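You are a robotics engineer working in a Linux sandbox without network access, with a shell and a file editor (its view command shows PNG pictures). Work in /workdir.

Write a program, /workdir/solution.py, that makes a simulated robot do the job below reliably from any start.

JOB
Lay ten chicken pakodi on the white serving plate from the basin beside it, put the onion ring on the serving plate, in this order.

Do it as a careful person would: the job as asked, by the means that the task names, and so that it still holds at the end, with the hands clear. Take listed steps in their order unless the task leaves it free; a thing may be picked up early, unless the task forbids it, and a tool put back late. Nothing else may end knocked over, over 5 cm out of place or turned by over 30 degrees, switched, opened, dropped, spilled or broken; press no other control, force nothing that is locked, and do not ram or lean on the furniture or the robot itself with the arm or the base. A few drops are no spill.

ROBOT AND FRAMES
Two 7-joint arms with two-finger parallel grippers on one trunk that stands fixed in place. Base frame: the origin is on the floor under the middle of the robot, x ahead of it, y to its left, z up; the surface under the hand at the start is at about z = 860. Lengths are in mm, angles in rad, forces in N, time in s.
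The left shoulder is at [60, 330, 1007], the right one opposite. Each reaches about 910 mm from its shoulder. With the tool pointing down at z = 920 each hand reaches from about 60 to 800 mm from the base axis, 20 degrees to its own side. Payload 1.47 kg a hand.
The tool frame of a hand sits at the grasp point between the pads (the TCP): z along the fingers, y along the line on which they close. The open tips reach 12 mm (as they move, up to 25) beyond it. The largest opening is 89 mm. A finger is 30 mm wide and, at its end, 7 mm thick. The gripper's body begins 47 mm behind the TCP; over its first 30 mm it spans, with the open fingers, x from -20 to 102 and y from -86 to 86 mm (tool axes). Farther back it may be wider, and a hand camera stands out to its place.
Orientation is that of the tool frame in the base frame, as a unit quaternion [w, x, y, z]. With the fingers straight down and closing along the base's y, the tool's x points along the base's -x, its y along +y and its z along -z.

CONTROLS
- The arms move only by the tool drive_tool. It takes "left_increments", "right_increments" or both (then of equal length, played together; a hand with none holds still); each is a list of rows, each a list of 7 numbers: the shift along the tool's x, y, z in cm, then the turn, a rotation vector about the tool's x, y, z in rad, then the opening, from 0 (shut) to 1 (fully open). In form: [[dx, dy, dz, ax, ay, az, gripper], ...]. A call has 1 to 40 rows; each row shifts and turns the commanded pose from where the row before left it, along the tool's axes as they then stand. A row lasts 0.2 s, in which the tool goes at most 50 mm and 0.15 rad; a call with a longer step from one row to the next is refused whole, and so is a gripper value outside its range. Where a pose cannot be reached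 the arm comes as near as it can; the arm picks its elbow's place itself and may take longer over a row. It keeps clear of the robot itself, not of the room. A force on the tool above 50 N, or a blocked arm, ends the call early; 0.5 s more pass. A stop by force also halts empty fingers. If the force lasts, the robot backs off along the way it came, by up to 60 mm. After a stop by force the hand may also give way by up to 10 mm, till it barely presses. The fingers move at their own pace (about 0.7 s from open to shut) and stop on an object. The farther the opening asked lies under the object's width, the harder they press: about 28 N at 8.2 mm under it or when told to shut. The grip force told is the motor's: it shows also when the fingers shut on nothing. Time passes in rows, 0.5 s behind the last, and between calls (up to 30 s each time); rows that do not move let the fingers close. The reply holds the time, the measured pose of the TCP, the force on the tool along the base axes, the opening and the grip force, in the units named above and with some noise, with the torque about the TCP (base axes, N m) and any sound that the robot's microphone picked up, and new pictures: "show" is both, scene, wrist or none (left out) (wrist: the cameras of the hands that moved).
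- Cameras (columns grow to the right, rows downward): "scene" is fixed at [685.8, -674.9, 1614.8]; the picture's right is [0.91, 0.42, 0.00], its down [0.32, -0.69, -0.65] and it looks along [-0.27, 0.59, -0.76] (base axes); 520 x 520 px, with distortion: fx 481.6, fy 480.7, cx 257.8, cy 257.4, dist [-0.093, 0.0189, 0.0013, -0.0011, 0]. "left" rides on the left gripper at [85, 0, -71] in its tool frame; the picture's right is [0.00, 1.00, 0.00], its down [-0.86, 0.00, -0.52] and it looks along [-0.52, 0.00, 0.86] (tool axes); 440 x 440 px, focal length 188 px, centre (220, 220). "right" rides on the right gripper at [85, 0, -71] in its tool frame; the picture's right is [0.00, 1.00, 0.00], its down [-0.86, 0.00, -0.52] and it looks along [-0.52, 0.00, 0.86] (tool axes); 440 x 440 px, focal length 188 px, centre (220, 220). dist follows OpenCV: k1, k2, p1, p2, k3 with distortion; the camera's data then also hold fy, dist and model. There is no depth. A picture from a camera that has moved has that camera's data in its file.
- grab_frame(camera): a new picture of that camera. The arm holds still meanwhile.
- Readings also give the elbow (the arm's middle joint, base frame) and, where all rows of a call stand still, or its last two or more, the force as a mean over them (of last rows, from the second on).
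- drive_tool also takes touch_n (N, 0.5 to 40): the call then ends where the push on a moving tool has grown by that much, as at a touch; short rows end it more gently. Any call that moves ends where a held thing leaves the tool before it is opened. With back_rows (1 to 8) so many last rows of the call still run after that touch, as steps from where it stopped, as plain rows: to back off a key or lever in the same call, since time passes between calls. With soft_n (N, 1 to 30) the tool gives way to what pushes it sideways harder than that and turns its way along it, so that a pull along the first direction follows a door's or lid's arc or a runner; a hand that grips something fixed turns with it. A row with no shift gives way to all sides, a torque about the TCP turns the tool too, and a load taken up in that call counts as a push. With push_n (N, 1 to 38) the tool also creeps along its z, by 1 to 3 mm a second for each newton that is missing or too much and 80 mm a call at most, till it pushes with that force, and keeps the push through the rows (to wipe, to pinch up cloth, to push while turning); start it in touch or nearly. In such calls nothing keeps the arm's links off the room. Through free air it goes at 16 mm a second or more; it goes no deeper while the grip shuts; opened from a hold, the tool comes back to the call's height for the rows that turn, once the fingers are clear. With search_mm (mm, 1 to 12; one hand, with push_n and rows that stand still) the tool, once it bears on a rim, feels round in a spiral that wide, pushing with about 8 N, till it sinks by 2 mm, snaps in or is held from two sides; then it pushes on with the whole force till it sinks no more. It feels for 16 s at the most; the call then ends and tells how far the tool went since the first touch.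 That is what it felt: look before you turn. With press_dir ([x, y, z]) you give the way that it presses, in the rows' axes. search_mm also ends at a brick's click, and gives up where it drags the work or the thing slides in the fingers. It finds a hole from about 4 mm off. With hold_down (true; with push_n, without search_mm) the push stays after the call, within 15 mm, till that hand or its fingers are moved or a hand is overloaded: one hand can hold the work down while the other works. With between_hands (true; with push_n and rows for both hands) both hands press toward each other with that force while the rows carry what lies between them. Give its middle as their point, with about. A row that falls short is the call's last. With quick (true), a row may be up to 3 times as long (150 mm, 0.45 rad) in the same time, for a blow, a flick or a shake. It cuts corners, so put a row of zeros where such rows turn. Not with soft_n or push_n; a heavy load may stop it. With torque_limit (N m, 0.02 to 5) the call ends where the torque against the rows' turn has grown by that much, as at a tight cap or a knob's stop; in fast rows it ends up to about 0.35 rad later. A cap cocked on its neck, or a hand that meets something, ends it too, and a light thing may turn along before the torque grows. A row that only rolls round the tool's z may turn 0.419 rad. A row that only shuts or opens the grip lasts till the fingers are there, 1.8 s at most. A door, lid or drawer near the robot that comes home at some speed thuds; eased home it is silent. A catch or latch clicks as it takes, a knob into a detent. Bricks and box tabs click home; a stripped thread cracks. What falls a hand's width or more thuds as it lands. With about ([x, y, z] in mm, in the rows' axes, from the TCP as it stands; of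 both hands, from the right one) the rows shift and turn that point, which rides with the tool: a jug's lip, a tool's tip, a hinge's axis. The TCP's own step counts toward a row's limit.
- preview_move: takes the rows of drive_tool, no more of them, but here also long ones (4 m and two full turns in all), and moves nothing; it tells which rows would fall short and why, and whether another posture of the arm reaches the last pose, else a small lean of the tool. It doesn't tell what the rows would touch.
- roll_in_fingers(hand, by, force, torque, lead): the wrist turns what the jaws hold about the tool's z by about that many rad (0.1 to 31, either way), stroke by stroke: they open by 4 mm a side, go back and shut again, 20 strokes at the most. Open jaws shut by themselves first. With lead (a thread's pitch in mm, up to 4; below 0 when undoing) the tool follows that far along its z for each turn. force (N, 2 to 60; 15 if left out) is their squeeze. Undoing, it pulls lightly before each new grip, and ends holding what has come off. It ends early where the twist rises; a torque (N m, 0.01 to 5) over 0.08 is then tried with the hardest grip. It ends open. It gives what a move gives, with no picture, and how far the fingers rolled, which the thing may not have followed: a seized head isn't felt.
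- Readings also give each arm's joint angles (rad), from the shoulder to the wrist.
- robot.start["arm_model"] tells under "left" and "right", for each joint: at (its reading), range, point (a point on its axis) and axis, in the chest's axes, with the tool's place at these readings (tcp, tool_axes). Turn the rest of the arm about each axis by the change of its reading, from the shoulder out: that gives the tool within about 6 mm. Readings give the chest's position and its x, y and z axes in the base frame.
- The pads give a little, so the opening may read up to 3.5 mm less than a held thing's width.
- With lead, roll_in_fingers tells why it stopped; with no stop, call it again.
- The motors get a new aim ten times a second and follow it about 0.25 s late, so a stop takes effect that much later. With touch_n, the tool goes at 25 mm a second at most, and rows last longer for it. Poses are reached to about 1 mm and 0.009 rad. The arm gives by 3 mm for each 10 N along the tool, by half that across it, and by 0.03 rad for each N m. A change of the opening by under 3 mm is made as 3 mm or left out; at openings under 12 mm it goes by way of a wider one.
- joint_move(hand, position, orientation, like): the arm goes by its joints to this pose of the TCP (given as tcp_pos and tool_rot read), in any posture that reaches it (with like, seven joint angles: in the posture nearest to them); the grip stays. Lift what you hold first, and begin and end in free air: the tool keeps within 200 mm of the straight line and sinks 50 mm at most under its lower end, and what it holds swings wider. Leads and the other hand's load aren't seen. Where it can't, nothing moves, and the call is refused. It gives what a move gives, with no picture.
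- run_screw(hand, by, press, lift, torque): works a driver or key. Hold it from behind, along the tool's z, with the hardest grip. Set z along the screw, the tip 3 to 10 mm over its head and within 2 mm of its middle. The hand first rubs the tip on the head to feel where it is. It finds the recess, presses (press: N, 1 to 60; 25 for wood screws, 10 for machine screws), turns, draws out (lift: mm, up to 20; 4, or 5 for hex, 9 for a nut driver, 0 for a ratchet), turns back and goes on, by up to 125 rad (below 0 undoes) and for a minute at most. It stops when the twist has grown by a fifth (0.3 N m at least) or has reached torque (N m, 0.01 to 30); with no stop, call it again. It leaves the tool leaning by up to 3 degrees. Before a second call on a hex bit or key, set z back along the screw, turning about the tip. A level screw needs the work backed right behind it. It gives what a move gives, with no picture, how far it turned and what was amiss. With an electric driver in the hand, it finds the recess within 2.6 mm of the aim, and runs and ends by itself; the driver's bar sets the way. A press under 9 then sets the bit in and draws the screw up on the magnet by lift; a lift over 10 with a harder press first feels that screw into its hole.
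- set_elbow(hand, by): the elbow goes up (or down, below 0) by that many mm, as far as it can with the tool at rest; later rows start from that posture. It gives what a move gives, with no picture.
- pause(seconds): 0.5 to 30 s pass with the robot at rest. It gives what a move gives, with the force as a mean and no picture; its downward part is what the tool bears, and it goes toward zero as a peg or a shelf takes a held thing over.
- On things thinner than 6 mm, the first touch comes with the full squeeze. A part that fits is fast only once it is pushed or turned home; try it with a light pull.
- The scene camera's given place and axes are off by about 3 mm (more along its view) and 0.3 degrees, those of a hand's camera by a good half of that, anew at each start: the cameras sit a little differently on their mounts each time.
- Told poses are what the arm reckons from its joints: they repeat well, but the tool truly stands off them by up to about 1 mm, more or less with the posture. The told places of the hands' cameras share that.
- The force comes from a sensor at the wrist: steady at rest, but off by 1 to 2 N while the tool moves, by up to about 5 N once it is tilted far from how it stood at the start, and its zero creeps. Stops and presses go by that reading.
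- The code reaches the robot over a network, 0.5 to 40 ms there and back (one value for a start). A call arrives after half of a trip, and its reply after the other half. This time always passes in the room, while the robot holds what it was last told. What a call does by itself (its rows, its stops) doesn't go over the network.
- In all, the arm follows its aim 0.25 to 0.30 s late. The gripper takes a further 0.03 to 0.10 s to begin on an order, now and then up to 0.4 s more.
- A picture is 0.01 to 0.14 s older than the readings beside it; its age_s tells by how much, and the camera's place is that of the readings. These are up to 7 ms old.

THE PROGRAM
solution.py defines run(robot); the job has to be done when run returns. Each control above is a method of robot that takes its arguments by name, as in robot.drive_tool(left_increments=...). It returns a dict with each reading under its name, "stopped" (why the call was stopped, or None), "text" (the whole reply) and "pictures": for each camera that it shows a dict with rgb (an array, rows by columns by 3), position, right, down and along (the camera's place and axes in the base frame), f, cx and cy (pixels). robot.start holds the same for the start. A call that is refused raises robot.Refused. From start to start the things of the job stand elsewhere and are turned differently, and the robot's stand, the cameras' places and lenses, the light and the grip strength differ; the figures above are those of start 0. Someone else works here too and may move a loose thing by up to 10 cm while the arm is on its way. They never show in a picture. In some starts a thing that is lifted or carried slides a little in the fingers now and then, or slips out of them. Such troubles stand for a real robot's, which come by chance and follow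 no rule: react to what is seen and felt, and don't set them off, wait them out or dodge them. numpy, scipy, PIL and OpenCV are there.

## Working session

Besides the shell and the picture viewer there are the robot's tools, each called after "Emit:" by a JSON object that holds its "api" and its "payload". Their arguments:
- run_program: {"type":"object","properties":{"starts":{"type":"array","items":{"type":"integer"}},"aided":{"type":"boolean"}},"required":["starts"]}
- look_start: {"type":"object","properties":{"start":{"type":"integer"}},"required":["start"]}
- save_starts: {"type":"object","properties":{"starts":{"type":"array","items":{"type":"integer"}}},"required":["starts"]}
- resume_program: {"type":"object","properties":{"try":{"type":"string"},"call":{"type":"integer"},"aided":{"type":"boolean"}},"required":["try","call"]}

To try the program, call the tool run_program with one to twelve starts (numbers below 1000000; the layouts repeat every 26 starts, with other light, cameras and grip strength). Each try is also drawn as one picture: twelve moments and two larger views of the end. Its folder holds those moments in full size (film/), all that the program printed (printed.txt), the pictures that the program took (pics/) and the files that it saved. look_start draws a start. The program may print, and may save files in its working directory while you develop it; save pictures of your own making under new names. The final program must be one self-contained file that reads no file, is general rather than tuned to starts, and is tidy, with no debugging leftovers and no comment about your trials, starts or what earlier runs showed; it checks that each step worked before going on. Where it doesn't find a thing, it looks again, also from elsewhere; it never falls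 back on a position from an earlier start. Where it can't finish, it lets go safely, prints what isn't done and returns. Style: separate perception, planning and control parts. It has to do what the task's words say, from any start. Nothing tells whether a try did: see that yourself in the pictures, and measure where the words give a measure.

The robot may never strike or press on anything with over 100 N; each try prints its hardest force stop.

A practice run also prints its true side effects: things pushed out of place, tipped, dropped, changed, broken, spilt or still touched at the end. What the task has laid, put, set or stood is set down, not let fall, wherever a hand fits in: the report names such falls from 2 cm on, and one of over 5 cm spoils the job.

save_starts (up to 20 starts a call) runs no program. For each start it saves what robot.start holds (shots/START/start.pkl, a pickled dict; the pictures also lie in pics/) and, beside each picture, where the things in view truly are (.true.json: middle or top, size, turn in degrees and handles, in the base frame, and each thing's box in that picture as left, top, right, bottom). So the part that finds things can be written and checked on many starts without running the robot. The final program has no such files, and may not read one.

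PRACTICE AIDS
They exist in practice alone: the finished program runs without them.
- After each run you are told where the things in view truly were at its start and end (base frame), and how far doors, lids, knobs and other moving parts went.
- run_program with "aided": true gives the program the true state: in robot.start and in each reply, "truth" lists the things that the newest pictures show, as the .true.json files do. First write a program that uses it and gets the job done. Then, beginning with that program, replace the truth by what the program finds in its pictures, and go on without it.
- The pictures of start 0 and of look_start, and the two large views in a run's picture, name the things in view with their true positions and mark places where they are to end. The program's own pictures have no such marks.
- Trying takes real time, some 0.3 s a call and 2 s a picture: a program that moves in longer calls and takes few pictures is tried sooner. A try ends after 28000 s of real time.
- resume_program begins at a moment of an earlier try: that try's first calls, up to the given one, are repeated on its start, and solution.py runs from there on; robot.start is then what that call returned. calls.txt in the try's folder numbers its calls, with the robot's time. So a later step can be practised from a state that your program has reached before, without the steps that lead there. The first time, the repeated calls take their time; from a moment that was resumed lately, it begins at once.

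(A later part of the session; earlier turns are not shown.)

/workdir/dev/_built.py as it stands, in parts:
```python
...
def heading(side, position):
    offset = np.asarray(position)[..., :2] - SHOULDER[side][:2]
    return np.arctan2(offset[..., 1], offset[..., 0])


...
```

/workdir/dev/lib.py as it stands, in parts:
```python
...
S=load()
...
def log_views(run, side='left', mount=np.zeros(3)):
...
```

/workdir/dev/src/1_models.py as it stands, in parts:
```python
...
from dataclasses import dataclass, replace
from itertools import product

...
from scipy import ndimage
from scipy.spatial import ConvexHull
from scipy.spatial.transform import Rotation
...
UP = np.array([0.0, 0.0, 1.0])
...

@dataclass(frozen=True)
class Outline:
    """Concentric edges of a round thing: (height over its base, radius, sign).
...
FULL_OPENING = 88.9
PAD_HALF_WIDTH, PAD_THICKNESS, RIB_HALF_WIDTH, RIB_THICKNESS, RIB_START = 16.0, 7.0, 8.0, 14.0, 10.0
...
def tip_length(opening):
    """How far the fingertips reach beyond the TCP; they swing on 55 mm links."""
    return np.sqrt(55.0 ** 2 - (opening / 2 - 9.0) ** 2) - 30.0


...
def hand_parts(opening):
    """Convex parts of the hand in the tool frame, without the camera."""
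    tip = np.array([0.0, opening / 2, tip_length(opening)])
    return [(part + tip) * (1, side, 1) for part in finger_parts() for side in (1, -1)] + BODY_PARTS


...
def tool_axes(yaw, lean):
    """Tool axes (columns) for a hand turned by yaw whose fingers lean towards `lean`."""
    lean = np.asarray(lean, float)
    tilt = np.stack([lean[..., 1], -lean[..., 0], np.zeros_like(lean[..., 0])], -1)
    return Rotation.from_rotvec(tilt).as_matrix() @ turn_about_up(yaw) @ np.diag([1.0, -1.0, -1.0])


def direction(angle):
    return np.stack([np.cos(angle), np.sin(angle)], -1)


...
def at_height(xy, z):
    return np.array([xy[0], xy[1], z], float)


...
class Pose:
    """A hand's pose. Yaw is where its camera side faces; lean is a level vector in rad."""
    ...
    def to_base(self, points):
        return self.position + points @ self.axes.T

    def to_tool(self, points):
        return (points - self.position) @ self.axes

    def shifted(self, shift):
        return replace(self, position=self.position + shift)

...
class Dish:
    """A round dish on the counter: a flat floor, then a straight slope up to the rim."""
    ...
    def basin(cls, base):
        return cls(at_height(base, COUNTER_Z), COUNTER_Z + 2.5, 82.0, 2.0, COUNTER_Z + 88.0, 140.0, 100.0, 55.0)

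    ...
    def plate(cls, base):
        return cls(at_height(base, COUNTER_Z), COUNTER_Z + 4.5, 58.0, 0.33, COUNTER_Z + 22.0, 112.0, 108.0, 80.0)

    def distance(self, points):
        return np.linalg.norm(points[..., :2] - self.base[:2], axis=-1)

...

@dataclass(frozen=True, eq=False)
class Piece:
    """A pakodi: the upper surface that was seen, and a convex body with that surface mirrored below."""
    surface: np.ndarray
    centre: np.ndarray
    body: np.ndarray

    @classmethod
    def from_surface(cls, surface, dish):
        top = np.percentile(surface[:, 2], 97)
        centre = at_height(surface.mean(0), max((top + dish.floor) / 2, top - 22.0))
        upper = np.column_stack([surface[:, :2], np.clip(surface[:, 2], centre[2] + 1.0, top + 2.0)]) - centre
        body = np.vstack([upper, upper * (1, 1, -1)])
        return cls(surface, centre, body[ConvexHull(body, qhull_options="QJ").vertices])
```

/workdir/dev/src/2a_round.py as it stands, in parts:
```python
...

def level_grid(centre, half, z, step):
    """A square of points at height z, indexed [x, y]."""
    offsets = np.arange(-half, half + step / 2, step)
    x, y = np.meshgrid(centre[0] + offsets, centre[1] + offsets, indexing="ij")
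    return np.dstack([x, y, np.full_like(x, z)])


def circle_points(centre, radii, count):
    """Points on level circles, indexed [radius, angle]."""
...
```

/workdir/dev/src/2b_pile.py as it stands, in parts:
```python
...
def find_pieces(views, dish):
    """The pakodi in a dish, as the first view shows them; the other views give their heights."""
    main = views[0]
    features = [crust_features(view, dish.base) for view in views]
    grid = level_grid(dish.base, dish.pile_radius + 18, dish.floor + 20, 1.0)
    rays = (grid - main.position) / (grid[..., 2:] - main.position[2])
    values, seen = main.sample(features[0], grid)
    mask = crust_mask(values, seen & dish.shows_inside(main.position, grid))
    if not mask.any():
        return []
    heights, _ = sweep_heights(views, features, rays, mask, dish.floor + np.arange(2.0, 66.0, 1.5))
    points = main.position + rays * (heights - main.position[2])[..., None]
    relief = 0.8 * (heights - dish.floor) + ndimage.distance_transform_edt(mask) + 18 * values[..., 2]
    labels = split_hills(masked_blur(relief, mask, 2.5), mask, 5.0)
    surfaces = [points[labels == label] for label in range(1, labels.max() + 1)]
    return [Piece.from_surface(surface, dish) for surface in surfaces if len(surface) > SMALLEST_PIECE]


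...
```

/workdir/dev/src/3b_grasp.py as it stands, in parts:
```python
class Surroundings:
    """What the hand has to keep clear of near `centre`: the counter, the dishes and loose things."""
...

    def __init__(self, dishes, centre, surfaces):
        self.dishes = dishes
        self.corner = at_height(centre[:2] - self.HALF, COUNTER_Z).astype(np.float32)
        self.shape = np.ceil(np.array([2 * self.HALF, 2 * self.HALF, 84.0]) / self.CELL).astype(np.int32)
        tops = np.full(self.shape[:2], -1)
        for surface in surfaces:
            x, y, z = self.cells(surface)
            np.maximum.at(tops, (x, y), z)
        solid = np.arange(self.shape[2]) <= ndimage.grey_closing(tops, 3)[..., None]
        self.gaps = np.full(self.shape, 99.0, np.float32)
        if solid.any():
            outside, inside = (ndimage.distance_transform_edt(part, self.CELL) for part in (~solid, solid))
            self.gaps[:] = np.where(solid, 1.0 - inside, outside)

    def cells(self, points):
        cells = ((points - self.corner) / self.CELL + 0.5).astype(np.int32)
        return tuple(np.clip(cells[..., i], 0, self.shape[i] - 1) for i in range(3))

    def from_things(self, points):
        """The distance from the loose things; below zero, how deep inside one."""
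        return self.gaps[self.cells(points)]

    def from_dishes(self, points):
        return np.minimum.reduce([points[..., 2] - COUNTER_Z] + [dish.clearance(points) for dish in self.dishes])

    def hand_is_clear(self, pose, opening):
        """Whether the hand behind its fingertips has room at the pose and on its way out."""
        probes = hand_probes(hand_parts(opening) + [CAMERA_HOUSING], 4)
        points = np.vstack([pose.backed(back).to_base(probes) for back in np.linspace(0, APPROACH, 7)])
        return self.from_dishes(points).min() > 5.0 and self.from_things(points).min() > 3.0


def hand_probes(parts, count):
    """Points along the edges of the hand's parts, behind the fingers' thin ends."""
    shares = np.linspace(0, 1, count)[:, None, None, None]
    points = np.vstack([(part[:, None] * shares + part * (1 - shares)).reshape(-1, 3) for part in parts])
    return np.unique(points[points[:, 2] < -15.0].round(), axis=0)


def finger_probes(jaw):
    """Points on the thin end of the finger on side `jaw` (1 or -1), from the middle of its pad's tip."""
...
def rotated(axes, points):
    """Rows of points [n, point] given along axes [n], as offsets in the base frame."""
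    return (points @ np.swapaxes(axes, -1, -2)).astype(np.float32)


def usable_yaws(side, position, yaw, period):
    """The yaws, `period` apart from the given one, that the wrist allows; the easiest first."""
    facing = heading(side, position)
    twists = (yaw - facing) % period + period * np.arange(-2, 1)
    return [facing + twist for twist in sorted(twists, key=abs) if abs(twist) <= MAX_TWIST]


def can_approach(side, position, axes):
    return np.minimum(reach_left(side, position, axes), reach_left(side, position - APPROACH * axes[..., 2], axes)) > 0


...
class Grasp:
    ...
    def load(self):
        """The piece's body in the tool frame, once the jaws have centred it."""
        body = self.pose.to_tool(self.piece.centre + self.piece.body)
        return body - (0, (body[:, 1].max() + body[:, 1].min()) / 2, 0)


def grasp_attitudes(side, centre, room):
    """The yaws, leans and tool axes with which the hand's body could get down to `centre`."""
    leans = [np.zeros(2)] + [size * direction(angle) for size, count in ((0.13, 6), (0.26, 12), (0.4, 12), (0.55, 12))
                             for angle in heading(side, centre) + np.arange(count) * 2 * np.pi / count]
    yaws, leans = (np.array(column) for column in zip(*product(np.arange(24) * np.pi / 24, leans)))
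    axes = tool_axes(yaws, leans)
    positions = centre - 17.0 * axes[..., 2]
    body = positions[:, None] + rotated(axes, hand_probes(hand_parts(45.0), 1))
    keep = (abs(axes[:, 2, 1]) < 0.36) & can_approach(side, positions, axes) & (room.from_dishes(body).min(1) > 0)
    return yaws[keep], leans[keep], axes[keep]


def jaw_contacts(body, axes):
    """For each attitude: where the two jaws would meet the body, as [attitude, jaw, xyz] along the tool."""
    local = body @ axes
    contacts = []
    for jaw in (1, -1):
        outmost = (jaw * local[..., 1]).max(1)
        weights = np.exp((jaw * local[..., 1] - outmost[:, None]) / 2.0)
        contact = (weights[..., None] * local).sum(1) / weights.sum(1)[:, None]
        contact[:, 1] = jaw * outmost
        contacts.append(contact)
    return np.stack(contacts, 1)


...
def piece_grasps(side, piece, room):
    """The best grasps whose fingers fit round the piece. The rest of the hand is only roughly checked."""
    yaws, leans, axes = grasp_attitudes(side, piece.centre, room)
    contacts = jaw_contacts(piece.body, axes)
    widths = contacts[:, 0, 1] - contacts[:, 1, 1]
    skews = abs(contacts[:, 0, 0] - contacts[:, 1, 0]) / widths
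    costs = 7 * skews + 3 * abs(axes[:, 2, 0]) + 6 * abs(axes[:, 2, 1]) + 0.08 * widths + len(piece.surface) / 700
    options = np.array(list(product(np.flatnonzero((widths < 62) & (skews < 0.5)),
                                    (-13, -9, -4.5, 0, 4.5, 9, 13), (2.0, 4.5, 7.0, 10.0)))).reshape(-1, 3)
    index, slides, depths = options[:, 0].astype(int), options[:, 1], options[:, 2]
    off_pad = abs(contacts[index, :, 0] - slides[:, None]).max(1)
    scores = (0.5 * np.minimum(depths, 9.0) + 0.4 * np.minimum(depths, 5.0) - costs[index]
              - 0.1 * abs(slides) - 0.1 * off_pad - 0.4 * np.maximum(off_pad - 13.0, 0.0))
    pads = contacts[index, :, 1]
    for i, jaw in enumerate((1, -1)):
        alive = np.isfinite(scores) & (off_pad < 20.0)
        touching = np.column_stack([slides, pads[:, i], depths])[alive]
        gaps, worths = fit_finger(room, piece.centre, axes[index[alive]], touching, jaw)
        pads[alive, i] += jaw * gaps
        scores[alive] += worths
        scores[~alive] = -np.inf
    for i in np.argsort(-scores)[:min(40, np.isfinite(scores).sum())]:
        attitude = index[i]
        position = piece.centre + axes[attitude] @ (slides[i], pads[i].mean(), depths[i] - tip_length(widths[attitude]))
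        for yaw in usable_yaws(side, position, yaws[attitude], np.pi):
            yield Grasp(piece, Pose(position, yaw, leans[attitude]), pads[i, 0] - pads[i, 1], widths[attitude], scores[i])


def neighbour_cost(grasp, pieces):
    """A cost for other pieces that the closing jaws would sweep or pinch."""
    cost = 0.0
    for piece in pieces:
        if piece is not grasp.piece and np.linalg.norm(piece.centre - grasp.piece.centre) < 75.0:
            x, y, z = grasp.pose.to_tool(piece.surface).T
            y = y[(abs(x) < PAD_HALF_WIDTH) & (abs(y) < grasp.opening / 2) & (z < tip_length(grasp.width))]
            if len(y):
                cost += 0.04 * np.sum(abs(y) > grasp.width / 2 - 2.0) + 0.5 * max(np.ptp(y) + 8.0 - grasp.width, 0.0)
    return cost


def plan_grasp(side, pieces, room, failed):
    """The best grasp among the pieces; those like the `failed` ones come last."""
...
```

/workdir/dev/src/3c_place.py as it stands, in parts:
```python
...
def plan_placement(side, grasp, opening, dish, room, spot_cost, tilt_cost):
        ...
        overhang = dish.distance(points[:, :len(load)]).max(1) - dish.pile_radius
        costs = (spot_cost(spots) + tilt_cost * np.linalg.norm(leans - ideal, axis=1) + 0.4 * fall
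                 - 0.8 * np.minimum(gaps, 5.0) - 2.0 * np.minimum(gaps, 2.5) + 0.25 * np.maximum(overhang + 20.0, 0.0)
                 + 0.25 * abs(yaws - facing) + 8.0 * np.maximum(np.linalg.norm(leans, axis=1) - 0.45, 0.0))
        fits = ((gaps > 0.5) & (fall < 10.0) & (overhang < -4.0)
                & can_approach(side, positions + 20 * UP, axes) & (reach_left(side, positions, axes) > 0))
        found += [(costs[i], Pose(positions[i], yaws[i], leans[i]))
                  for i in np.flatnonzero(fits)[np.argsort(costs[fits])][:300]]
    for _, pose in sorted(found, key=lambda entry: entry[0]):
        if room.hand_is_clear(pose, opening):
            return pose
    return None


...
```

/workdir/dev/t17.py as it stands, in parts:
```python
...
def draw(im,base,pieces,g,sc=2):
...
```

Emit:
{"api": "run_program", "payload": {"starts": [19], "aided": true}}

```text
start 19: the program ran to its end; ended at 274 s after 196 calls; force stops 0; side effects: none; picture: runs/010_start19/film.png
truly, at the start (base frame, mm): serving plate middle [619.0, 392.0, 871.0], turned -92.0 degrees; chicken pakodi middle [655.0, 73.0, 877.0], turned 45.0 degrees; chicken pakodi middle [595.0, 152.0, 875.0], turned -154.0 degrees; chicken pakodi middle [546.0, 78.0, 875.0], turned -47.0 degrees; chicken pakodi middle [627.0, 128.0, 876.0], turned 158.0 degrees; chicken pakodi middle [545.0, 144.0, 876.0], turned -115.0 degrees; chicken pakodi middle [600.0, 71.0, 873.0], turned -6.0 degrees; chicken pakodi middle [581.0, 178.0, 885.0], turned -154.0 degrees; chicken pakodi middle [558.0, 45.0, 879.0], turned 3.0 degrees; chicken pakodi middle [632.0, 94.0, 883.0], turned 58.0 degrees; chicken pakodi middle [573.0, 87.0, 875.0], turned 63.0 degrees; chicken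 pakodi middle [627.0, 39.0, 880.0], turned 23.0 degrees; chicken pakodi middle [648.0, 153.0, 883.0], turned 137.0 degrees; onion ring middle [487.0, -233.0, 887.0], turned -90.0 degrees; onion slice middle [540.0, -130.0, 882.0], turned -134.0 degrees; onion slice middle [563.0, -163.0, 882.0], turned -94.0 degrees
truly, at the end (base frame, mm): serving plate middle [623.0, 392.0, 871.0], turned -89.0 degrees; chicken pakodi middle [655.0, 69.0, 877.0], turned 39.0 degrees; chicken pakodi middle [594.0, 151.0, 875.0], turned -156.0 degrees; chicken pakodi middle [634.0, 344.0, 877.0], turned 57.0 degrees; chicken pakodi middle [626.0, 127.0, 876.0], turned 159.0 degrees; chicken pakodi middle [543.0, 145.0, 876.0], turned -121.0 degrees; chicken pakodi middle [685.0, 416.0, 877.0], turned -31.0 degrees; chicken pakodi middle [581.0, 178.0, 884.0], turned -154.0 degrees; chicken pakodi middle [619.0, 187.0, 896.0], turned -101.0 degrees; chicken pakodi middle [625.0, 453.0, 882.0], turned -166.0 degrees; chicken pakodi middle [670.0, 370.0, 876.0], turned 79.0 degrees; chicken pakodi middle [624.0, 38.0, 879.0], turned 24.0 degrees; chicken pakodi middle [648.0, 153.0, 883.0], turned 137.0 degrees; onion ring middle [487.0, -233.0, 887.0], turned -90.0 degrees; pakodi basin middle [596.0, 107.0, 904.0], turned -86.0 degrees; onion slice middle [540.0, -130.0, 882.0], turned -134.0 degrees
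truly, parts that move: middle table drawer slides from 0 (shut) to 330 (open) mm: 0 at the start, 0 to 0 on the way, 0 at the end; left table drawer slides from 0 (shut) to 330 (open) mm: 0 at the start, 0 to 0 on the way, 0 at the end
, as far along as the tool got [ 0.3 -0.8  2.6] [-0.2, -0.2, -0.2]
  released 39.1 0.0 [0.2, 0.4, -0.4]
  survey [619.5 393.6 860. ] 0.94 3
  survey [597.7 107.7 860. ] 0.77 9
4 grasp [-52. -29.  14.] score 7.8 w 24.0 open 30.5 [-0.11 -0.07]
  hover True 30.7 True
  down True None [-0.1  0.1 -0.3] [0.4, 0.0, 0.4]
  grip 23.5 27.9 [0.4, 0.1, 0.5]
  lift True 23.5 None [0.6, -0.1, -0.3]
  carried True 23.5 None (array([619.4563483 , 393.60501206, 860.        ]), 0.0)
  lowered False stopped in row 15 (left hand): the force on the tool changed by as much as was asked; the commanded pose now lies on the row's line, as far along as the tool got [ 1.1 -0.6 -1.4] [0.6, -0.2, -0.4]
  released 32.8 0.2 [0.6, -0.2, -0.7]
  survey [619.1 393.6 860. ] 0.97 4
  survey [597.7 108.1 860. ] 0.79 8
5 grasp [-41. -59.  18.] score 6.2 w 37.6 open 47.6 [0. 0.]
  hover True 47.6 True
  down True None [-0.3  0.5 -0.2] [0.2, 0.1, -0.2]
  grip 30.7 25.2 [0.4, 0.6, 0.1]
  lift True 30.4 None [0.3, 0.4, -0.5]
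  carried False 0.0 stopped in row 11 (left hand): the held thing left the tool; the commanded pose is now the measured one (array([620.37200089, 393.89380373, 860.        ]), np.float64(1.0))
  lowered False stopped in row 19 (left hand): the force on the tool changed by as much as was asked; the commanded pose now lies on the row's line, as far along as the tool got [ 0.2 -0.8 -4.8] [0.0, -0.2, -0.4]
  released 38.9 0.1 [0.2, -0.2, -0.5]
  survey [622.3 393.1 860. ] 0.96 4
  survey [597.5 107.7 860. ] 0.75 8
6 grasp [-52.  33.  19.] score 1.6 w 37.2 open 45.7 [-0.37  0.15]
  hover True 46.1 True
  down True None [ 0.4  0.3 -0.8] [0.8, -0.1, 0.6]
  grip 24.9 25.8 [2.3, -1.7, 7.0]
  lift False 0.0 stopped in row 3 (left hand): the held thing left the tool; the commanded pose is now the measured one [0.6, 0.0, 0.8]
  survey [596.1 107.7 860. ] 0.76 8
7 grasp [25. 22. 17.] score -0.9 w 49.5 open 67.5 [0. 0.]
  hover True 67.9 True
  down False stopped in row 11 (left hand): the force on the tool changed by as much as was asked; the commanded pose now lies on the row's line, as far along as the tool got [ 0.4 -0.1 -9.2] [0.3, -0.5, 0.7]
  survey [596.1 108.  860. ] 0.74 8
8 grasp [ 59. -36.  16.] score -3.2 w 42.5 open 43.5 [0.1  0.08]
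  hover True 43.5 True
  down False stopped in row 6 (left hand): the force on the tool changed by as much as was asked; the commanded pose now lies on the row's line, as far along as the tool got [ -0.2  -1.3 -19.8] [-0.1, 0.6, 0.1]
real time 655
```

```bash
cd /workdir && head -34 runs/010_start19/printed.txt | cut -c1-110,200-290 | sed 's/stopped in row/row/'
```

```text
mount [-2.55808881  0.59016099 -1.04169064]
  survey [618.6 392.7 860. ] 0.85 0
  survey [597.3 108.4 860. ] 0.8 12
0 grasp [-25. -19.  13.] score 8.4 w 34.6 open 41.1 [0. 0.]
  hover True 41.2 True
  down False row 10 (left hand): the force on the tool changed by as much as was asked; the command, -0.2, -0.4]
  survey [596.9 107.9 860. ] 0.83 12
1 grasp [  9. -36.  15.] score 5.3 w 29.9 open 34.9 [-0.11 -0.07]
  hover True 35.7 True
  down True None [-0.  -0.5 -0.1] [0.5, 0.0, -0.1]
  grip 26.1 28.1 [0.0, 0.3, 4.4]
  lift True 24.1 None [0.3, -0.1, 0.0]
  carried True 24.1 None (array([619.28968442, 393.03917493, 860.        ]), np.float64(1.0))
  lowered False row 8 (left hand): the force on the tool changed by as much as was asked; the comma -0.1, -0.3]
  released 32.8 0.0 [-0.2, 0.0, -0.5]
  survey [619.1 393.2 860. ] 0.93 1
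  survey [597.  108.3 860. ] 0.74 11
2 grasp [-27. -23.  13.] score 10.9 w 26.1 open 41.1 [0. 0.]
  hover True 41.2 True
  down True None [ 0.5 -0.1  0.8] [0.3, 0.1, -0.1]
  grip 25.2 27.7 [0.3, 0.1, 0.0]
  lift True 25.2 None [0.1, 0.0, -0.3]
  carried True 25.2 None (array([620.3687169 , 393.23980108, 860.        ]), np.float64(1.0))
  lowered False row 18 (left hand): the force on the tool changed by as much as was asked; the comm, 0.3, -0.6]
  released 34.5 0.1 [0.2, 0.2, -0.9]
  survey [619.2 393.4 860. ] 0.94 2
  survey [596.8 108.  860. ] 0.69 10
3 grasp [ 39. -12.  26.] score 8.5 w 41.9 open 53.4 [0. 0.]
  hover True 53.6 True
  down True None [ 0.4  0.1 -0.2] [0.2, 0.3, -0.5]
  grip 29.9 27.5 [-0.8, 0.3, 3.6]
  lift True 29.9 None [0.1, 0.2, -0.5]
  carried True 29.9 None (array([619.91249433, 393.61137996, 860.        ]), np.float64(1.0))
  lowered False row 12 (left hand): the force on the tool changed by as much as was asked; the comm2, -0.2, -0.2]
```

View /workdir/runs/010_start19/film.png

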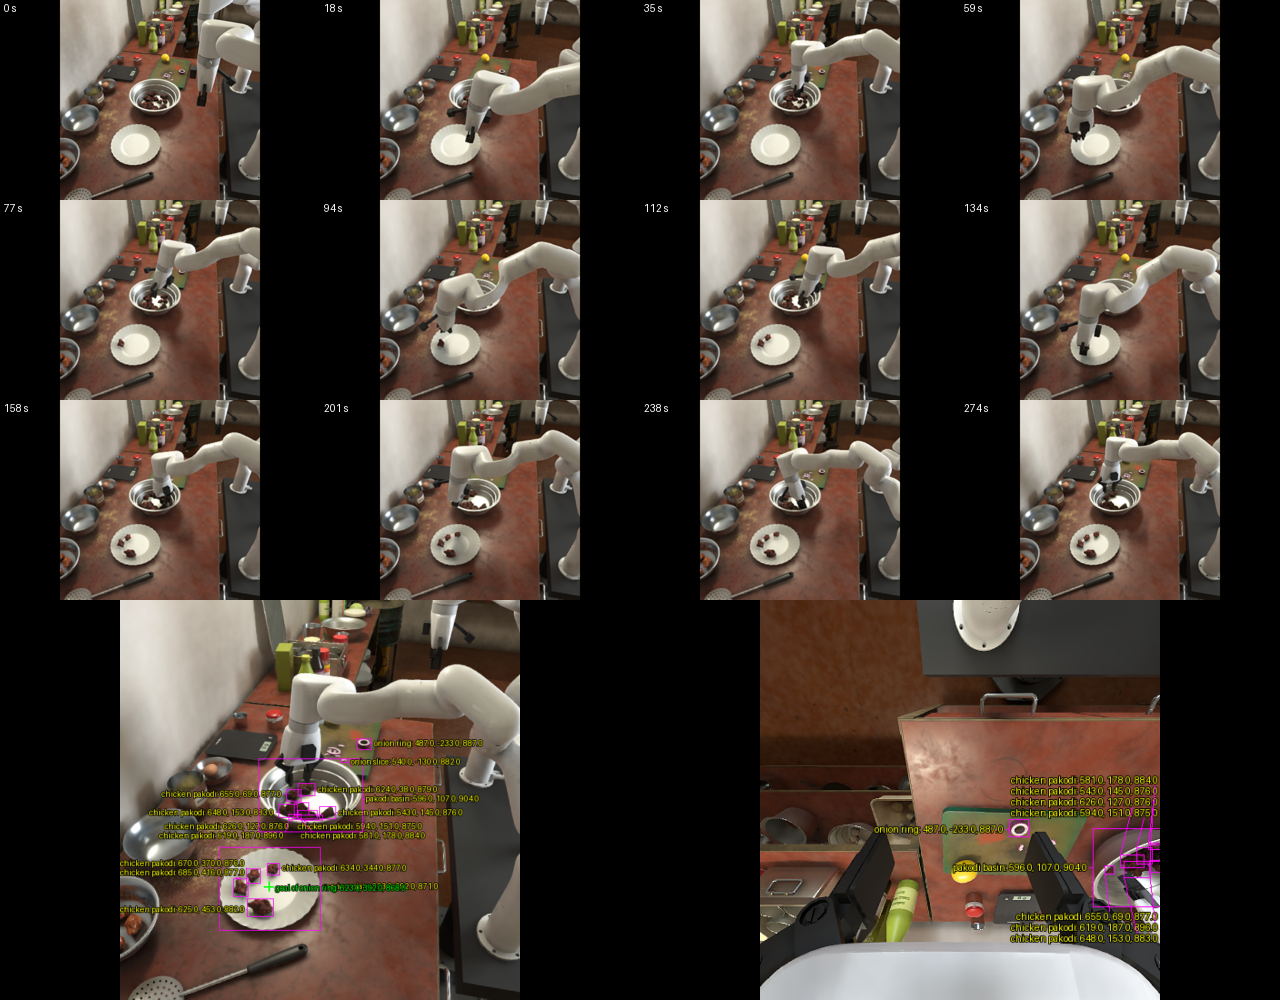

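```bash
cd /workdir && sed -n 6p runs/010_start19/printed.txt | cut -c190-; grep lowered runs/010_start19/printed.txt | cut -c190-; cat > dev/t20.py <<'EOF'
import sys; sys.path.insert(0,'dev')
from lib import *
V,log=log_views(sys.argv[1])
for i,(n,k,r) in enumerate(log):
    if n=='drive_tool' and i%12==0: print(i,r['clock'],r['left_tcp_pos'],r['left_joint angles'],r['left_elbow'])
print([(v.call,round(v.width)) for v in V if v.width<80])
ims=[np.clip(v.rgb[100:400,70:370,::-1]*1.3,0,255).astype(np.uint8) for v in V if v.width<80]
while len(ims)%5: ims.append(ims[0]*0)
cv2.imwrite('dev/a.png',np.vstack([np.hstack(ims[i:i+5]) for i in range(0,len(ims),5)]))
EOF
python dev/t20.py 010_start19
```

```text
10.2] [0.3, -0.2, -0.4]
5.3] [0.2, -0.1, -0.3]
-2.3] [0.1, 0.3, -0.6]
 2.6] [-0.2, -0.2, -0.2]
-1.4] [0.6, -0.2, -0.4]
-4.8] [0.0, -0.2, -0.4]
12 19.5 [533.9, 352.1, 979.5] [1.164, -0.325, -1.124, 2.194, -0.393, 0.922, 0.293] [75.0, 414.9, 1292.2]
24 31.7 [577.0, 88.5, 917.8] [1.21, 0.579, -0.969, 1.667, 0.513, 1.171, -0.023] [166.2, 171.9, 1236.0]
72 103.0 [666.6, 375.0, 953.6] [0.857, 0.639, -1.241, 1.747, 0.958, 1.075, 0.229] [221.0, 219.8, 1232.0]
96 136.6 [646.7, 450.7, 907.9] [0.88, 0.867, -1.306, 1.759, 0.74, 0.979, -0.487] [247.0, 183.1, 1185.9]
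144 198.0 [565.1, 59.5, 951.9] [1.452, 1.033, -1.564, 1.546, 1.031, 1.574, 0.827] [142.2, 86.1, 1156.8]
168 236.8 [553.2, 137.9, 900.6] [1.126, 1.161, -1.456, 1.293, 0.941, 1.923, 0.6] [223.9, 108.0, 1118.0]
192 269.0 [638.3, 76.0, 954.0] [1.225, 0.949, -1.312, 1.339, 0.829, 1.396, -0.911] [191.3, 116.1, 1167.0]
[(23, 41), (36, 36), (42, 24), (62, 41), (68, 25), (88, 54), (94, 30), (114, 31), (120, 24), (140, 48), (146, 0), (166, 46), (180, 68), (193, 44)]
```

View /workdir/dev/a.png

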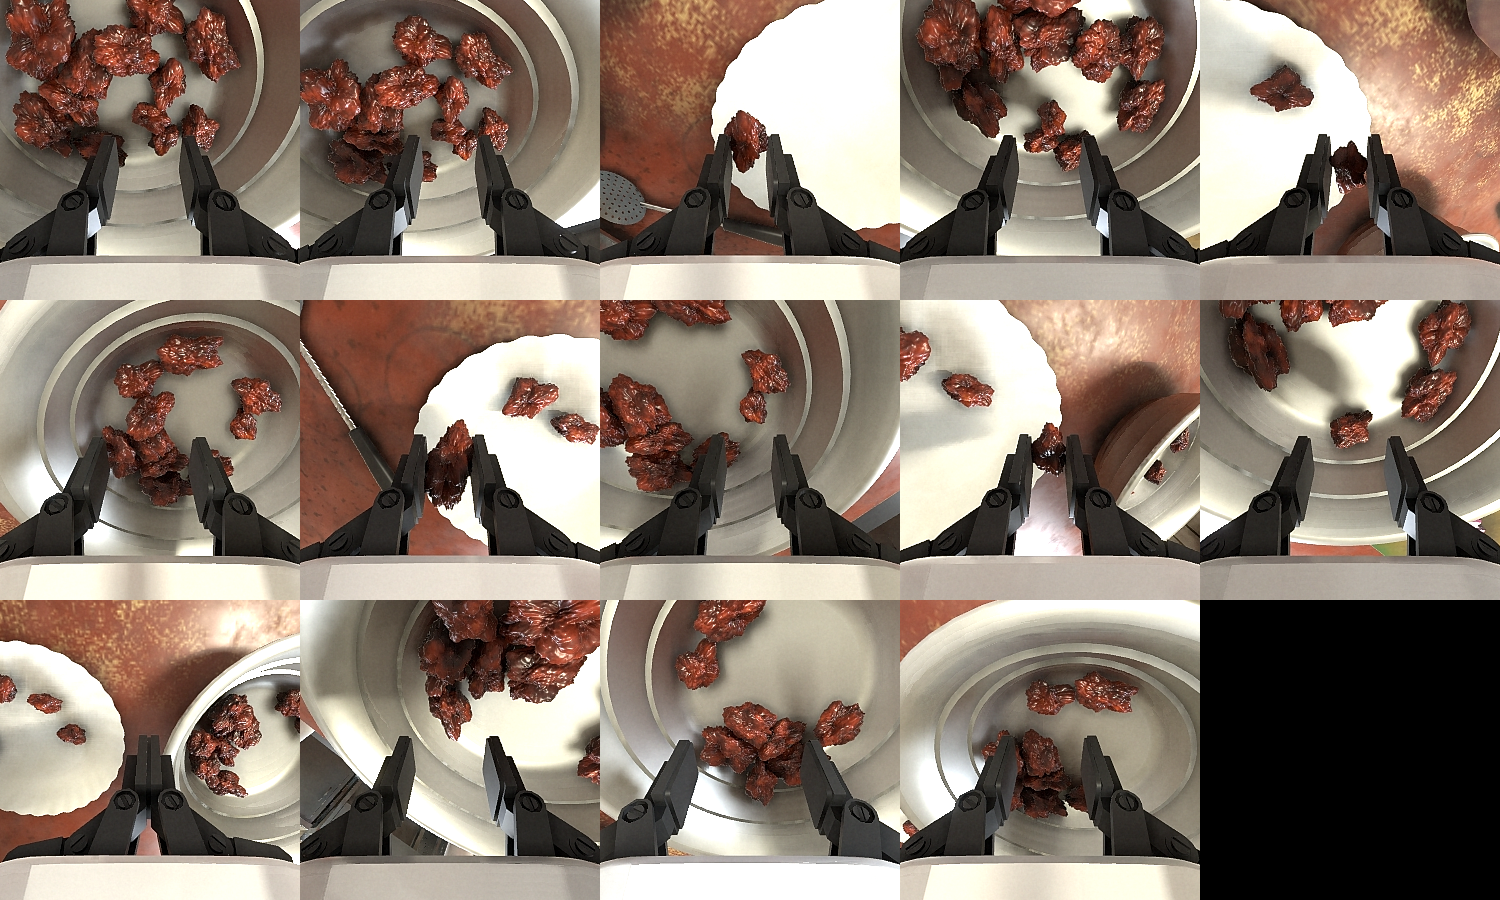

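```bash
cd /workdir && python - <<'EOF'
p='/workdir/dev/src/1_models.py'; s=open(p).read()
a=s.index('@dataclass(frozen=True, eq=False)\nclass Piece')
s=s[:a]+'''@dataclass(frozen=True, eq=False)
class Piece:
    """A loose thing as a convex body. `surface` is what was seen of it; `body` is about `centre`."""
    surface: np.ndarray
    centre: np.ndarray
    body: np.ndarray

    @classmethod
    def from_surface(cls, surface, floor):
        """A lump whose underside mirrors its upper side."""
        top = np.percentile(surface[:, 2], 97)
        centre = at_height(surface.mean(0), max((top + floor) / 2, top - 22.0))
        upper = np.column_stack([surface[:, :2], np.clip(surface[:, 2], centre[2] + 1.0, top + 2.0)]) - centre
        body = np.vstack([upper, upper * (1, 1, -1)])
        return cls(surface, centre, body[ConvexHull(body, qhull_options="QJ").vertices])

    @cached_property
    def cover(self):
        """Points 1 mm apart on the upper side of the convex body."""
        faces = ConvexHull(self.body, qhull_options="QJ").equations
        upper, others = faces[faces[:, 2] > 0.05], faces[faces[:, 2] <= 0.05]
        points = level_grid((0, 0), np.ceil(abs(self.body).max()), 0.0, 1.0).reshape(-1, 3)
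        points = points[(points @ others[:, :3].T + others[:, 3]).max(1) < 0]
        points[:, 2] = (-(points @ upper[:, :3].T + upper[:, 3]) / upper[:, 2]).min(1)
        return self.centre + points[points[:, 2] > 0]


'''
s=s.replace("from itertools import product","from functools import cached_property\nfrom itertools import product").replace("import ConvexHull","import ConvexHull, cKDTree")
g='''def level_grid(centre, half, z, step):
    """A square of points at height z, indexed [x, y]."""
    offsets = np.arange(-half, half + step / 2, step)
    x, y = np.meshgrid(centre[0] + offsets, centre[1] + offsets, indexing="ij")
    return np.dstack([x, y, np.full_like(x, z)])


'''
s=s.replace('@dataclass(frozen=True)\nclass Pose',g+'@dataclass(frozen=True)\nclass Pose')
open(p,'w').write(s)
p='/workdir/dev/src/2a_round.py'; s=open(p).read(); assert g in s; open(p,'w').write(s.replace(g,''))
p='/workdir/dev/src/2b_pile.py'; s=open(p).read(); open(p,'w').write(s.replace('from_surface(surface, dish)','from_surface(surface, dish.floor)'))
p='/workdir/dev/src/3b_grasp.py'; s=open(p).read()
s=s.replace("def __init__(self, dishes, centre, surfaces):","def __init__(self, dishes, centre, pieces):").replace("""        for surface in surfaces:
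            x, y, z = self.cells(surface)""","""        for piece in pieces:
            x, y, z = self.cells(piece.cover)""").replace("ndimage.grey_closing(tops, 3)[..., None]","tops[..., None]")
a=s.index('def grasp_attitudes'); b=s.index('def jaw_contacts')
s=s[:a]+'''def attitudes(side, centre, room, yaws):
    """The yaws, leans and tool axes with which the hand's body could get down to `centre`."""
    leans = [np.zeros(2)] + [size * direction(angle) for size, count in ((0.13, 6), (0.26, 12), (0.4, 12), (0.55, 12))
                             for angle in heading(side, centre) + np.arange(count) * 2 * np.pi / count]
    yaws, leans = (np.array(column) for column in zip(*product(yaws, leans)))
    axes = tool_axes(yaws, leans)
    positions = centre - 17.0 * axes[..., 2]
    body = positions[:, None] + rotated(axes, hand_probes(hand_parts(45.0), 1))
    keep = can_approach(side, positions, axes) & (room.from_dishes(body).min(1) > 0)
    return yaws[keep], leans[keep], axes[keep]


'''+s[b:]
s=s.replace("grasp_attitudes(side, piece.centre, room)","attitudes(side, piece.centre, room, np.arange(24) * np.pi / 24)")
s=s.replace("""    costs = 7 * skews + 3 * abs(axes[:, 2, 0]) + 6 * abs(axes[:, 2, 1]) + 0.08 * widths + len(piece.surface) / 700
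    options = np.array(list(product(np.flatnonzero((widths < 62) & (skews < 0.5)),""","""    pitches, rolls = abs(axes[:, 2, 0]), abs(axes[:, 2, 1])
    costs = 7 * skews + 3 * pitches + 6 * rolls + 0.08 * widths + len(piece.surface) / 700
    options = np.array(list(product(np.flatnonzero((widths < 62) & (skews < 0.5) & (rolls < 0.36)),""")
open(p,'w').write(s)
EOF
cat > dev/src/3d_rake.py <<'EOF'
@dataclass(frozen=True)
class Rake:
    """One finger is set behind a piece and draws it along `path` into the open."""
    piece: Piece
    pose: Pose
    opening: float
    path: tuple
    score: float


def freeing_shifts(piece, pieces, dish):
    """The few level shifts that give the piece the most room: (room round it then, shift)."""
    others = [other.cover[::3, :2] for other in pieces if other is not piece]
    tree = cKDTree(np.vstack(others + [np.full((1, 2), 1e4)]))
    spokes = direction(np.arange(20) * np.pi / 10)
    outline = piece.centre + piece.body[(piece.body[:, :2] @ spokes.T).argmax(0)]

    def gaps(shift):
        points = outline + shift
        return np.minimum(tree.query(points[:, :2])[0], dish.floor_radius + 2.0 - dish.distance(points))

    def room(shift):
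        return np.minimum(gaps(shift), 18.0).mean() - 0.5 * np.sum(gaps(shift / 2) < 1.5)

    found = []
    for angle in np.arange(24) * np.pi / 12:
        shifts = [at_height(length * direction(angle), 0.0) for length in (20.0, 30.0, 42.0, 55.0)]
        found.append(max(((room(shift) - 0.03 * np.linalg.norm(shift), shift) for shift in shifts), key=itemgetter(0)))
    least = max(room(np.zeros(3)) + 2.0, 9.0)
    return [entry for entry in sorted(found, key=itemgetter(0), reverse=True)[:5] if entry[0] > least]


def piece_rakes(side, piece, room, shift):
    """Ways to hook the piece from behind, the deepest first. The hook is the finger on the tool's +y side."""
    forward = shift / np.linalg.norm(shift)
    top = piece.centre[2] + piece.body[:, 2].max()
    back, front = (-piece.body @ forward).max(), (piece.body @ forward).max()
    yaws, leans, axes = attitudes(side, piece.centre + 8.0 * UP, room, [np.arctan2(forward[1], forward[0]) - np.pi / 2])
    options = np.array(list(product(range(len(axes)), (-7.0, 0.0, 7.0), back + np.arange(-12.0, 5.0, 2.0),
                                    np.arange(6.0, 21.0, 2.0), (-1.0, 6.0, 18.0)))).reshape(-1, 5)
    index, slides, behind, hooked, ahead = options[:, 0].astype(int), *options[:, 1:].T
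    openings = np.where(ahead < 0, 0.0, np.minimum(behind + front + ahead, FULL_OPENING))
    faces = at_height(piece.centre, top) - np.outer(behind, forward) - np.outer(hooked, UP) + slides[:, None] * axes[index, :, 0]
    tips = faces + np.where(ahead < 0, PAD_THICKNESS, -openings / 2)[:, None] * axes[index, :, 1]
    probes = np.concatenate([finger_probes(jaw) + np.outer(openings / 2, (0, jaw, 0))[:, None] for jaw in (1, -1)], 1)
    points = tips[:, None] + rotated(axes[index], probes)
    things, dishes = room.from_things(points).min(1), room.from_dishes(points).min(1)
    positions = tips - tip_length(openings)[:, None] * axes[index, :, 2]
    scores = (0.6 * np.minimum(hooked, 14.0) + 0.8 * np.minimum(things, 3.0) + 0.4 * np.minimum(dishes, 3.0)
              - 0.15 * abs(slides) - 2.0 * np.linalg.norm(leans, axis=1)[index] - 4.0 * abs(axes[index, 2, 0]))
    fits = (things > 0.5) & (dishes > 1.2) & (room.from_dishes(points + shift).min(1) > 2.0)
    for i in np.flatnonzero(fits)[np.argsort(-scores[fits])][:12]:
        sink = np.clip(room.from_dishes(points[i] + shift).min() - 4.0, 0.0, 0.3 * (np.linalg.norm(shift) - 6.0))
        for yaw in usable_yaws(side, positions[i], yaws[index[i]], np.pi):
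            pose = Pose(positions[i], yaw, leans[index[i]])
            path = (pose.shifted(10.0 * forward), pose.shifted(shift + 4.0 * forward - sink * UP))
            yield Rake(piece, pose, openings[i], path, scores[i])


def plan_rake(side, pieces, dish, room, failed):
    """The most promising way to draw one piece clear of the wall and of its neighbours."""
    rakes = []
    for piece in pieces:
        tries = sum(np.linalg.norm(old.piece.centre - piece.centre) < 10.0 for old in failed if isinstance(old, Rake))
        for gain, shift in freeing_shifts(piece, pieces, dish):
            rakes += [(rake.score + 0.7 * gain - len(piece.surface) / 700 - 4.0 * tries, rake)
                      for rake in piece_rakes(side, piece, room, shift)]
    for _, rake in sorted(rakes, key=itemgetter(0), reverse=True):
        if all(can_approach(side, pose.position, pose.axes) and room.hand_is_clear(pose, rake.opening)
               for pose in (rake.pose, rake.path[-1])):
            return rake
    return None


EOF
sed -i 's/^from itertools import product/from itertools import product\nfrom operator import itemgetter/' dev/src/1_models.py
sed -i 's/key=lambda entry: entry\[0\]/key=itemgetter(0)/' dev/src/3c_place.py
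cat > dev/t21.py <<'EOF'
import sys; sys.path.insert(0,'dev')
from lib import *
from t17 import draw
import time
D=pickle.load(open('dev/cache.pkl','rb'))
ims=[]
for r in sys.argv[1:]:
    V,b=D[r]; basin=S.Dish.basin(b); plate=S.Dish.plate(b+(20,280,0))
    pieces=S.find_pieces(V[3:7],basin); n=0
    while len(pieces)>2 and n<18:
        n+=1; t=time.time(); room=S.Surroundings([basin,plate],b,pieces)
        g=S.plan_grasp('left',pieces,room,[]); k=None; t1=time.time()
        if g is None or g.score<7: k=S.plan_rake('left',pieces,basin,room,[])
        im=np.zeros((270,270,3),np.uint8); draw(im,b,pieces,k or g,1.3); ims.append(im)
        if k:
            d=(k.path[-1].position-k.pose.position)*(1,1,0); d*=1-6/np.linalg.norm(d); p=k.piece
            cv2.arrowedLine(im,(int(135+(b[1]-p.centre[1])*1.3),int(135+(b[0]-p.centre[0])*1.3)),(int(135+(b[1]-p.centre[1]-d[1])*1.3),int(135+(b[0]-p.centre[0]-d[0])*1.3)),(255,255,255),2)
            hook=k.pose.to_base(np.array([(0,j*k.opening/2,S.tip_length(k.opening)) for j in (1,-1)]))
            print(len(pieces),'RAKE (g %s) score %.1f open %.0f'%(g and round(g.score,1),k.score,k.opening),k.pose.lean.round(2),'tips',hook[:,2].round(),'top %.0f'%(p.centre[2]+p.body[:,2].max()),'t %.1f %.1f'%(t1-t,time.time()-t1))
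            pieces=[q if q is not p else S.Piece(p.surface+d,p.centre+d,p.body) for q in pieces]; continue
        if g is None: print('none',len(pieces)); break
        print(len(pieces),'score %.1f w %.0f open %.0f lean %.2f'%(g.score,g.width,g.opening,np.linalg.norm(g.pose.lean)),(g.pose.to_tool(g.piece.centre)-(0,0,S.tip_length(g.width))).round(0))
        pieces=[p for p in pieces if p is not g.piece]
    while len(ims)%7: ims.append(np.zeros_like(ims[0]))
cv2.imwrite('dev/a.png',np.vstack([np.hstack(ims[i:i+7]) for i in range(0,len(ims),7)]))
EOF
python dev/t21.py 009_start19 008_start1
```

```text
12 RAKE (g 4.3) score 5.6 open 42 [ 0.24 -0.11] tips [877. 876.] top 886 t 2.0 1.8
12 score 8.8 w 25 open 28 lean 0.00 [-5.  0. -7.]
11 score 7.9 w 27 open 31 lean 0.13 [ 4.  1. -4.]
10 RAKE (g 6.2) score 8.5 open 43 [0. 0.] tips [887. 887.] top 897 t 1.6 2.0
10 score 10.5 w 43 open 55 lean 0.00 [  0.  -2. -10.]
9 score 6.2 w 36 open 46 lean 0.00 [-9.  2. -5.]
8 score 8.9 w 29 open 41 lean 0.00 [13. -0. -7.]
7 RAKE (g 6.8) score 11.8 open 69 [0. 0.] tips [891. 891.] top 905 t 1.1 2.2
7 score 10.2 w 55 open 65 lean 0.00 [  0.  -0. -10.]
6 RAKE (g -1.5) score 5.8 open 44 [ 0.12 -0.05] tips [885. 880.] top 891 t 1.0 2.6
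6 score 10.8 w 27 open 33 lean 0.13 [-4. -3. -7.]
5 RAKE (g 2.9) score 3.3 open 47 [ 0.22 -0.34] tips [891. 873.] top 897 t 0.8 2.1
5 score 11.4 w 29 open 41 lean 0.00 [ -0.  -1. -10.]
4 score -1.5 w 57 open 61 lean 0.55 [-5. -1. -2.]
3 score 11.1 w 40 open 52 lean 0.00 [  0.  -1. -10.]
12 RAKE (g 5.6) score 6.0 open 39 [ 0.4  -0.05] tips [876. 878.] top 885 t 1.0 1.0
12 RAKE (g 5.9) score 4.9 open 41 [0. 0.] tips [890. 890.] top 896 t 1.2 0.6
12 score 5.9 w 43 open 47 lean 0.00 [ 0. -2. -7.]
11 score 7.3 w 25 open 30 lean 0.13 [ 4.  2. -4.]
10 RAKE (g 6.0) score 4.8 open 46 [-0.02 -0.13] tips [877. 873.] top 884 t 0.8 0.9
10 score 9.9 w 24 open 33 lean 0.13 [ 0.  2. -4.]
9 score 6.0 w 37 open 47 lean 0.13 [-13.   0.  -7.]
8 score -0.0 w 44 open 54 lean 0.55 [-4.  4. -2.]
7 score 9.5 w 28 open 38 lean 0.26 [ 0.  1. -5.]
6 RAKE (g -7.2) score 6.1 open 33 [ 0.4  -0.03] tips [881. 871.] top 891 t 0.6 1.0
6 score 7.1 w 40 open 50 lean 0.40 [-0.  0. -4.]
5 score 1.1 w 51 open 56 lean 0.55 [ 5.  1. -2.]
4 score -7.2 w 46 open 58 lean 0.26 [-13.   7.  -4.]
3 RAKE (g -4.1) score 5.5 open 62 [ 0.4 -0. ] tips [879. 891.] top 899 t 0.4 0.5
3 score 9.8 w 43 open 55 lean 0.26 [ -0.  -1. -10.]
```

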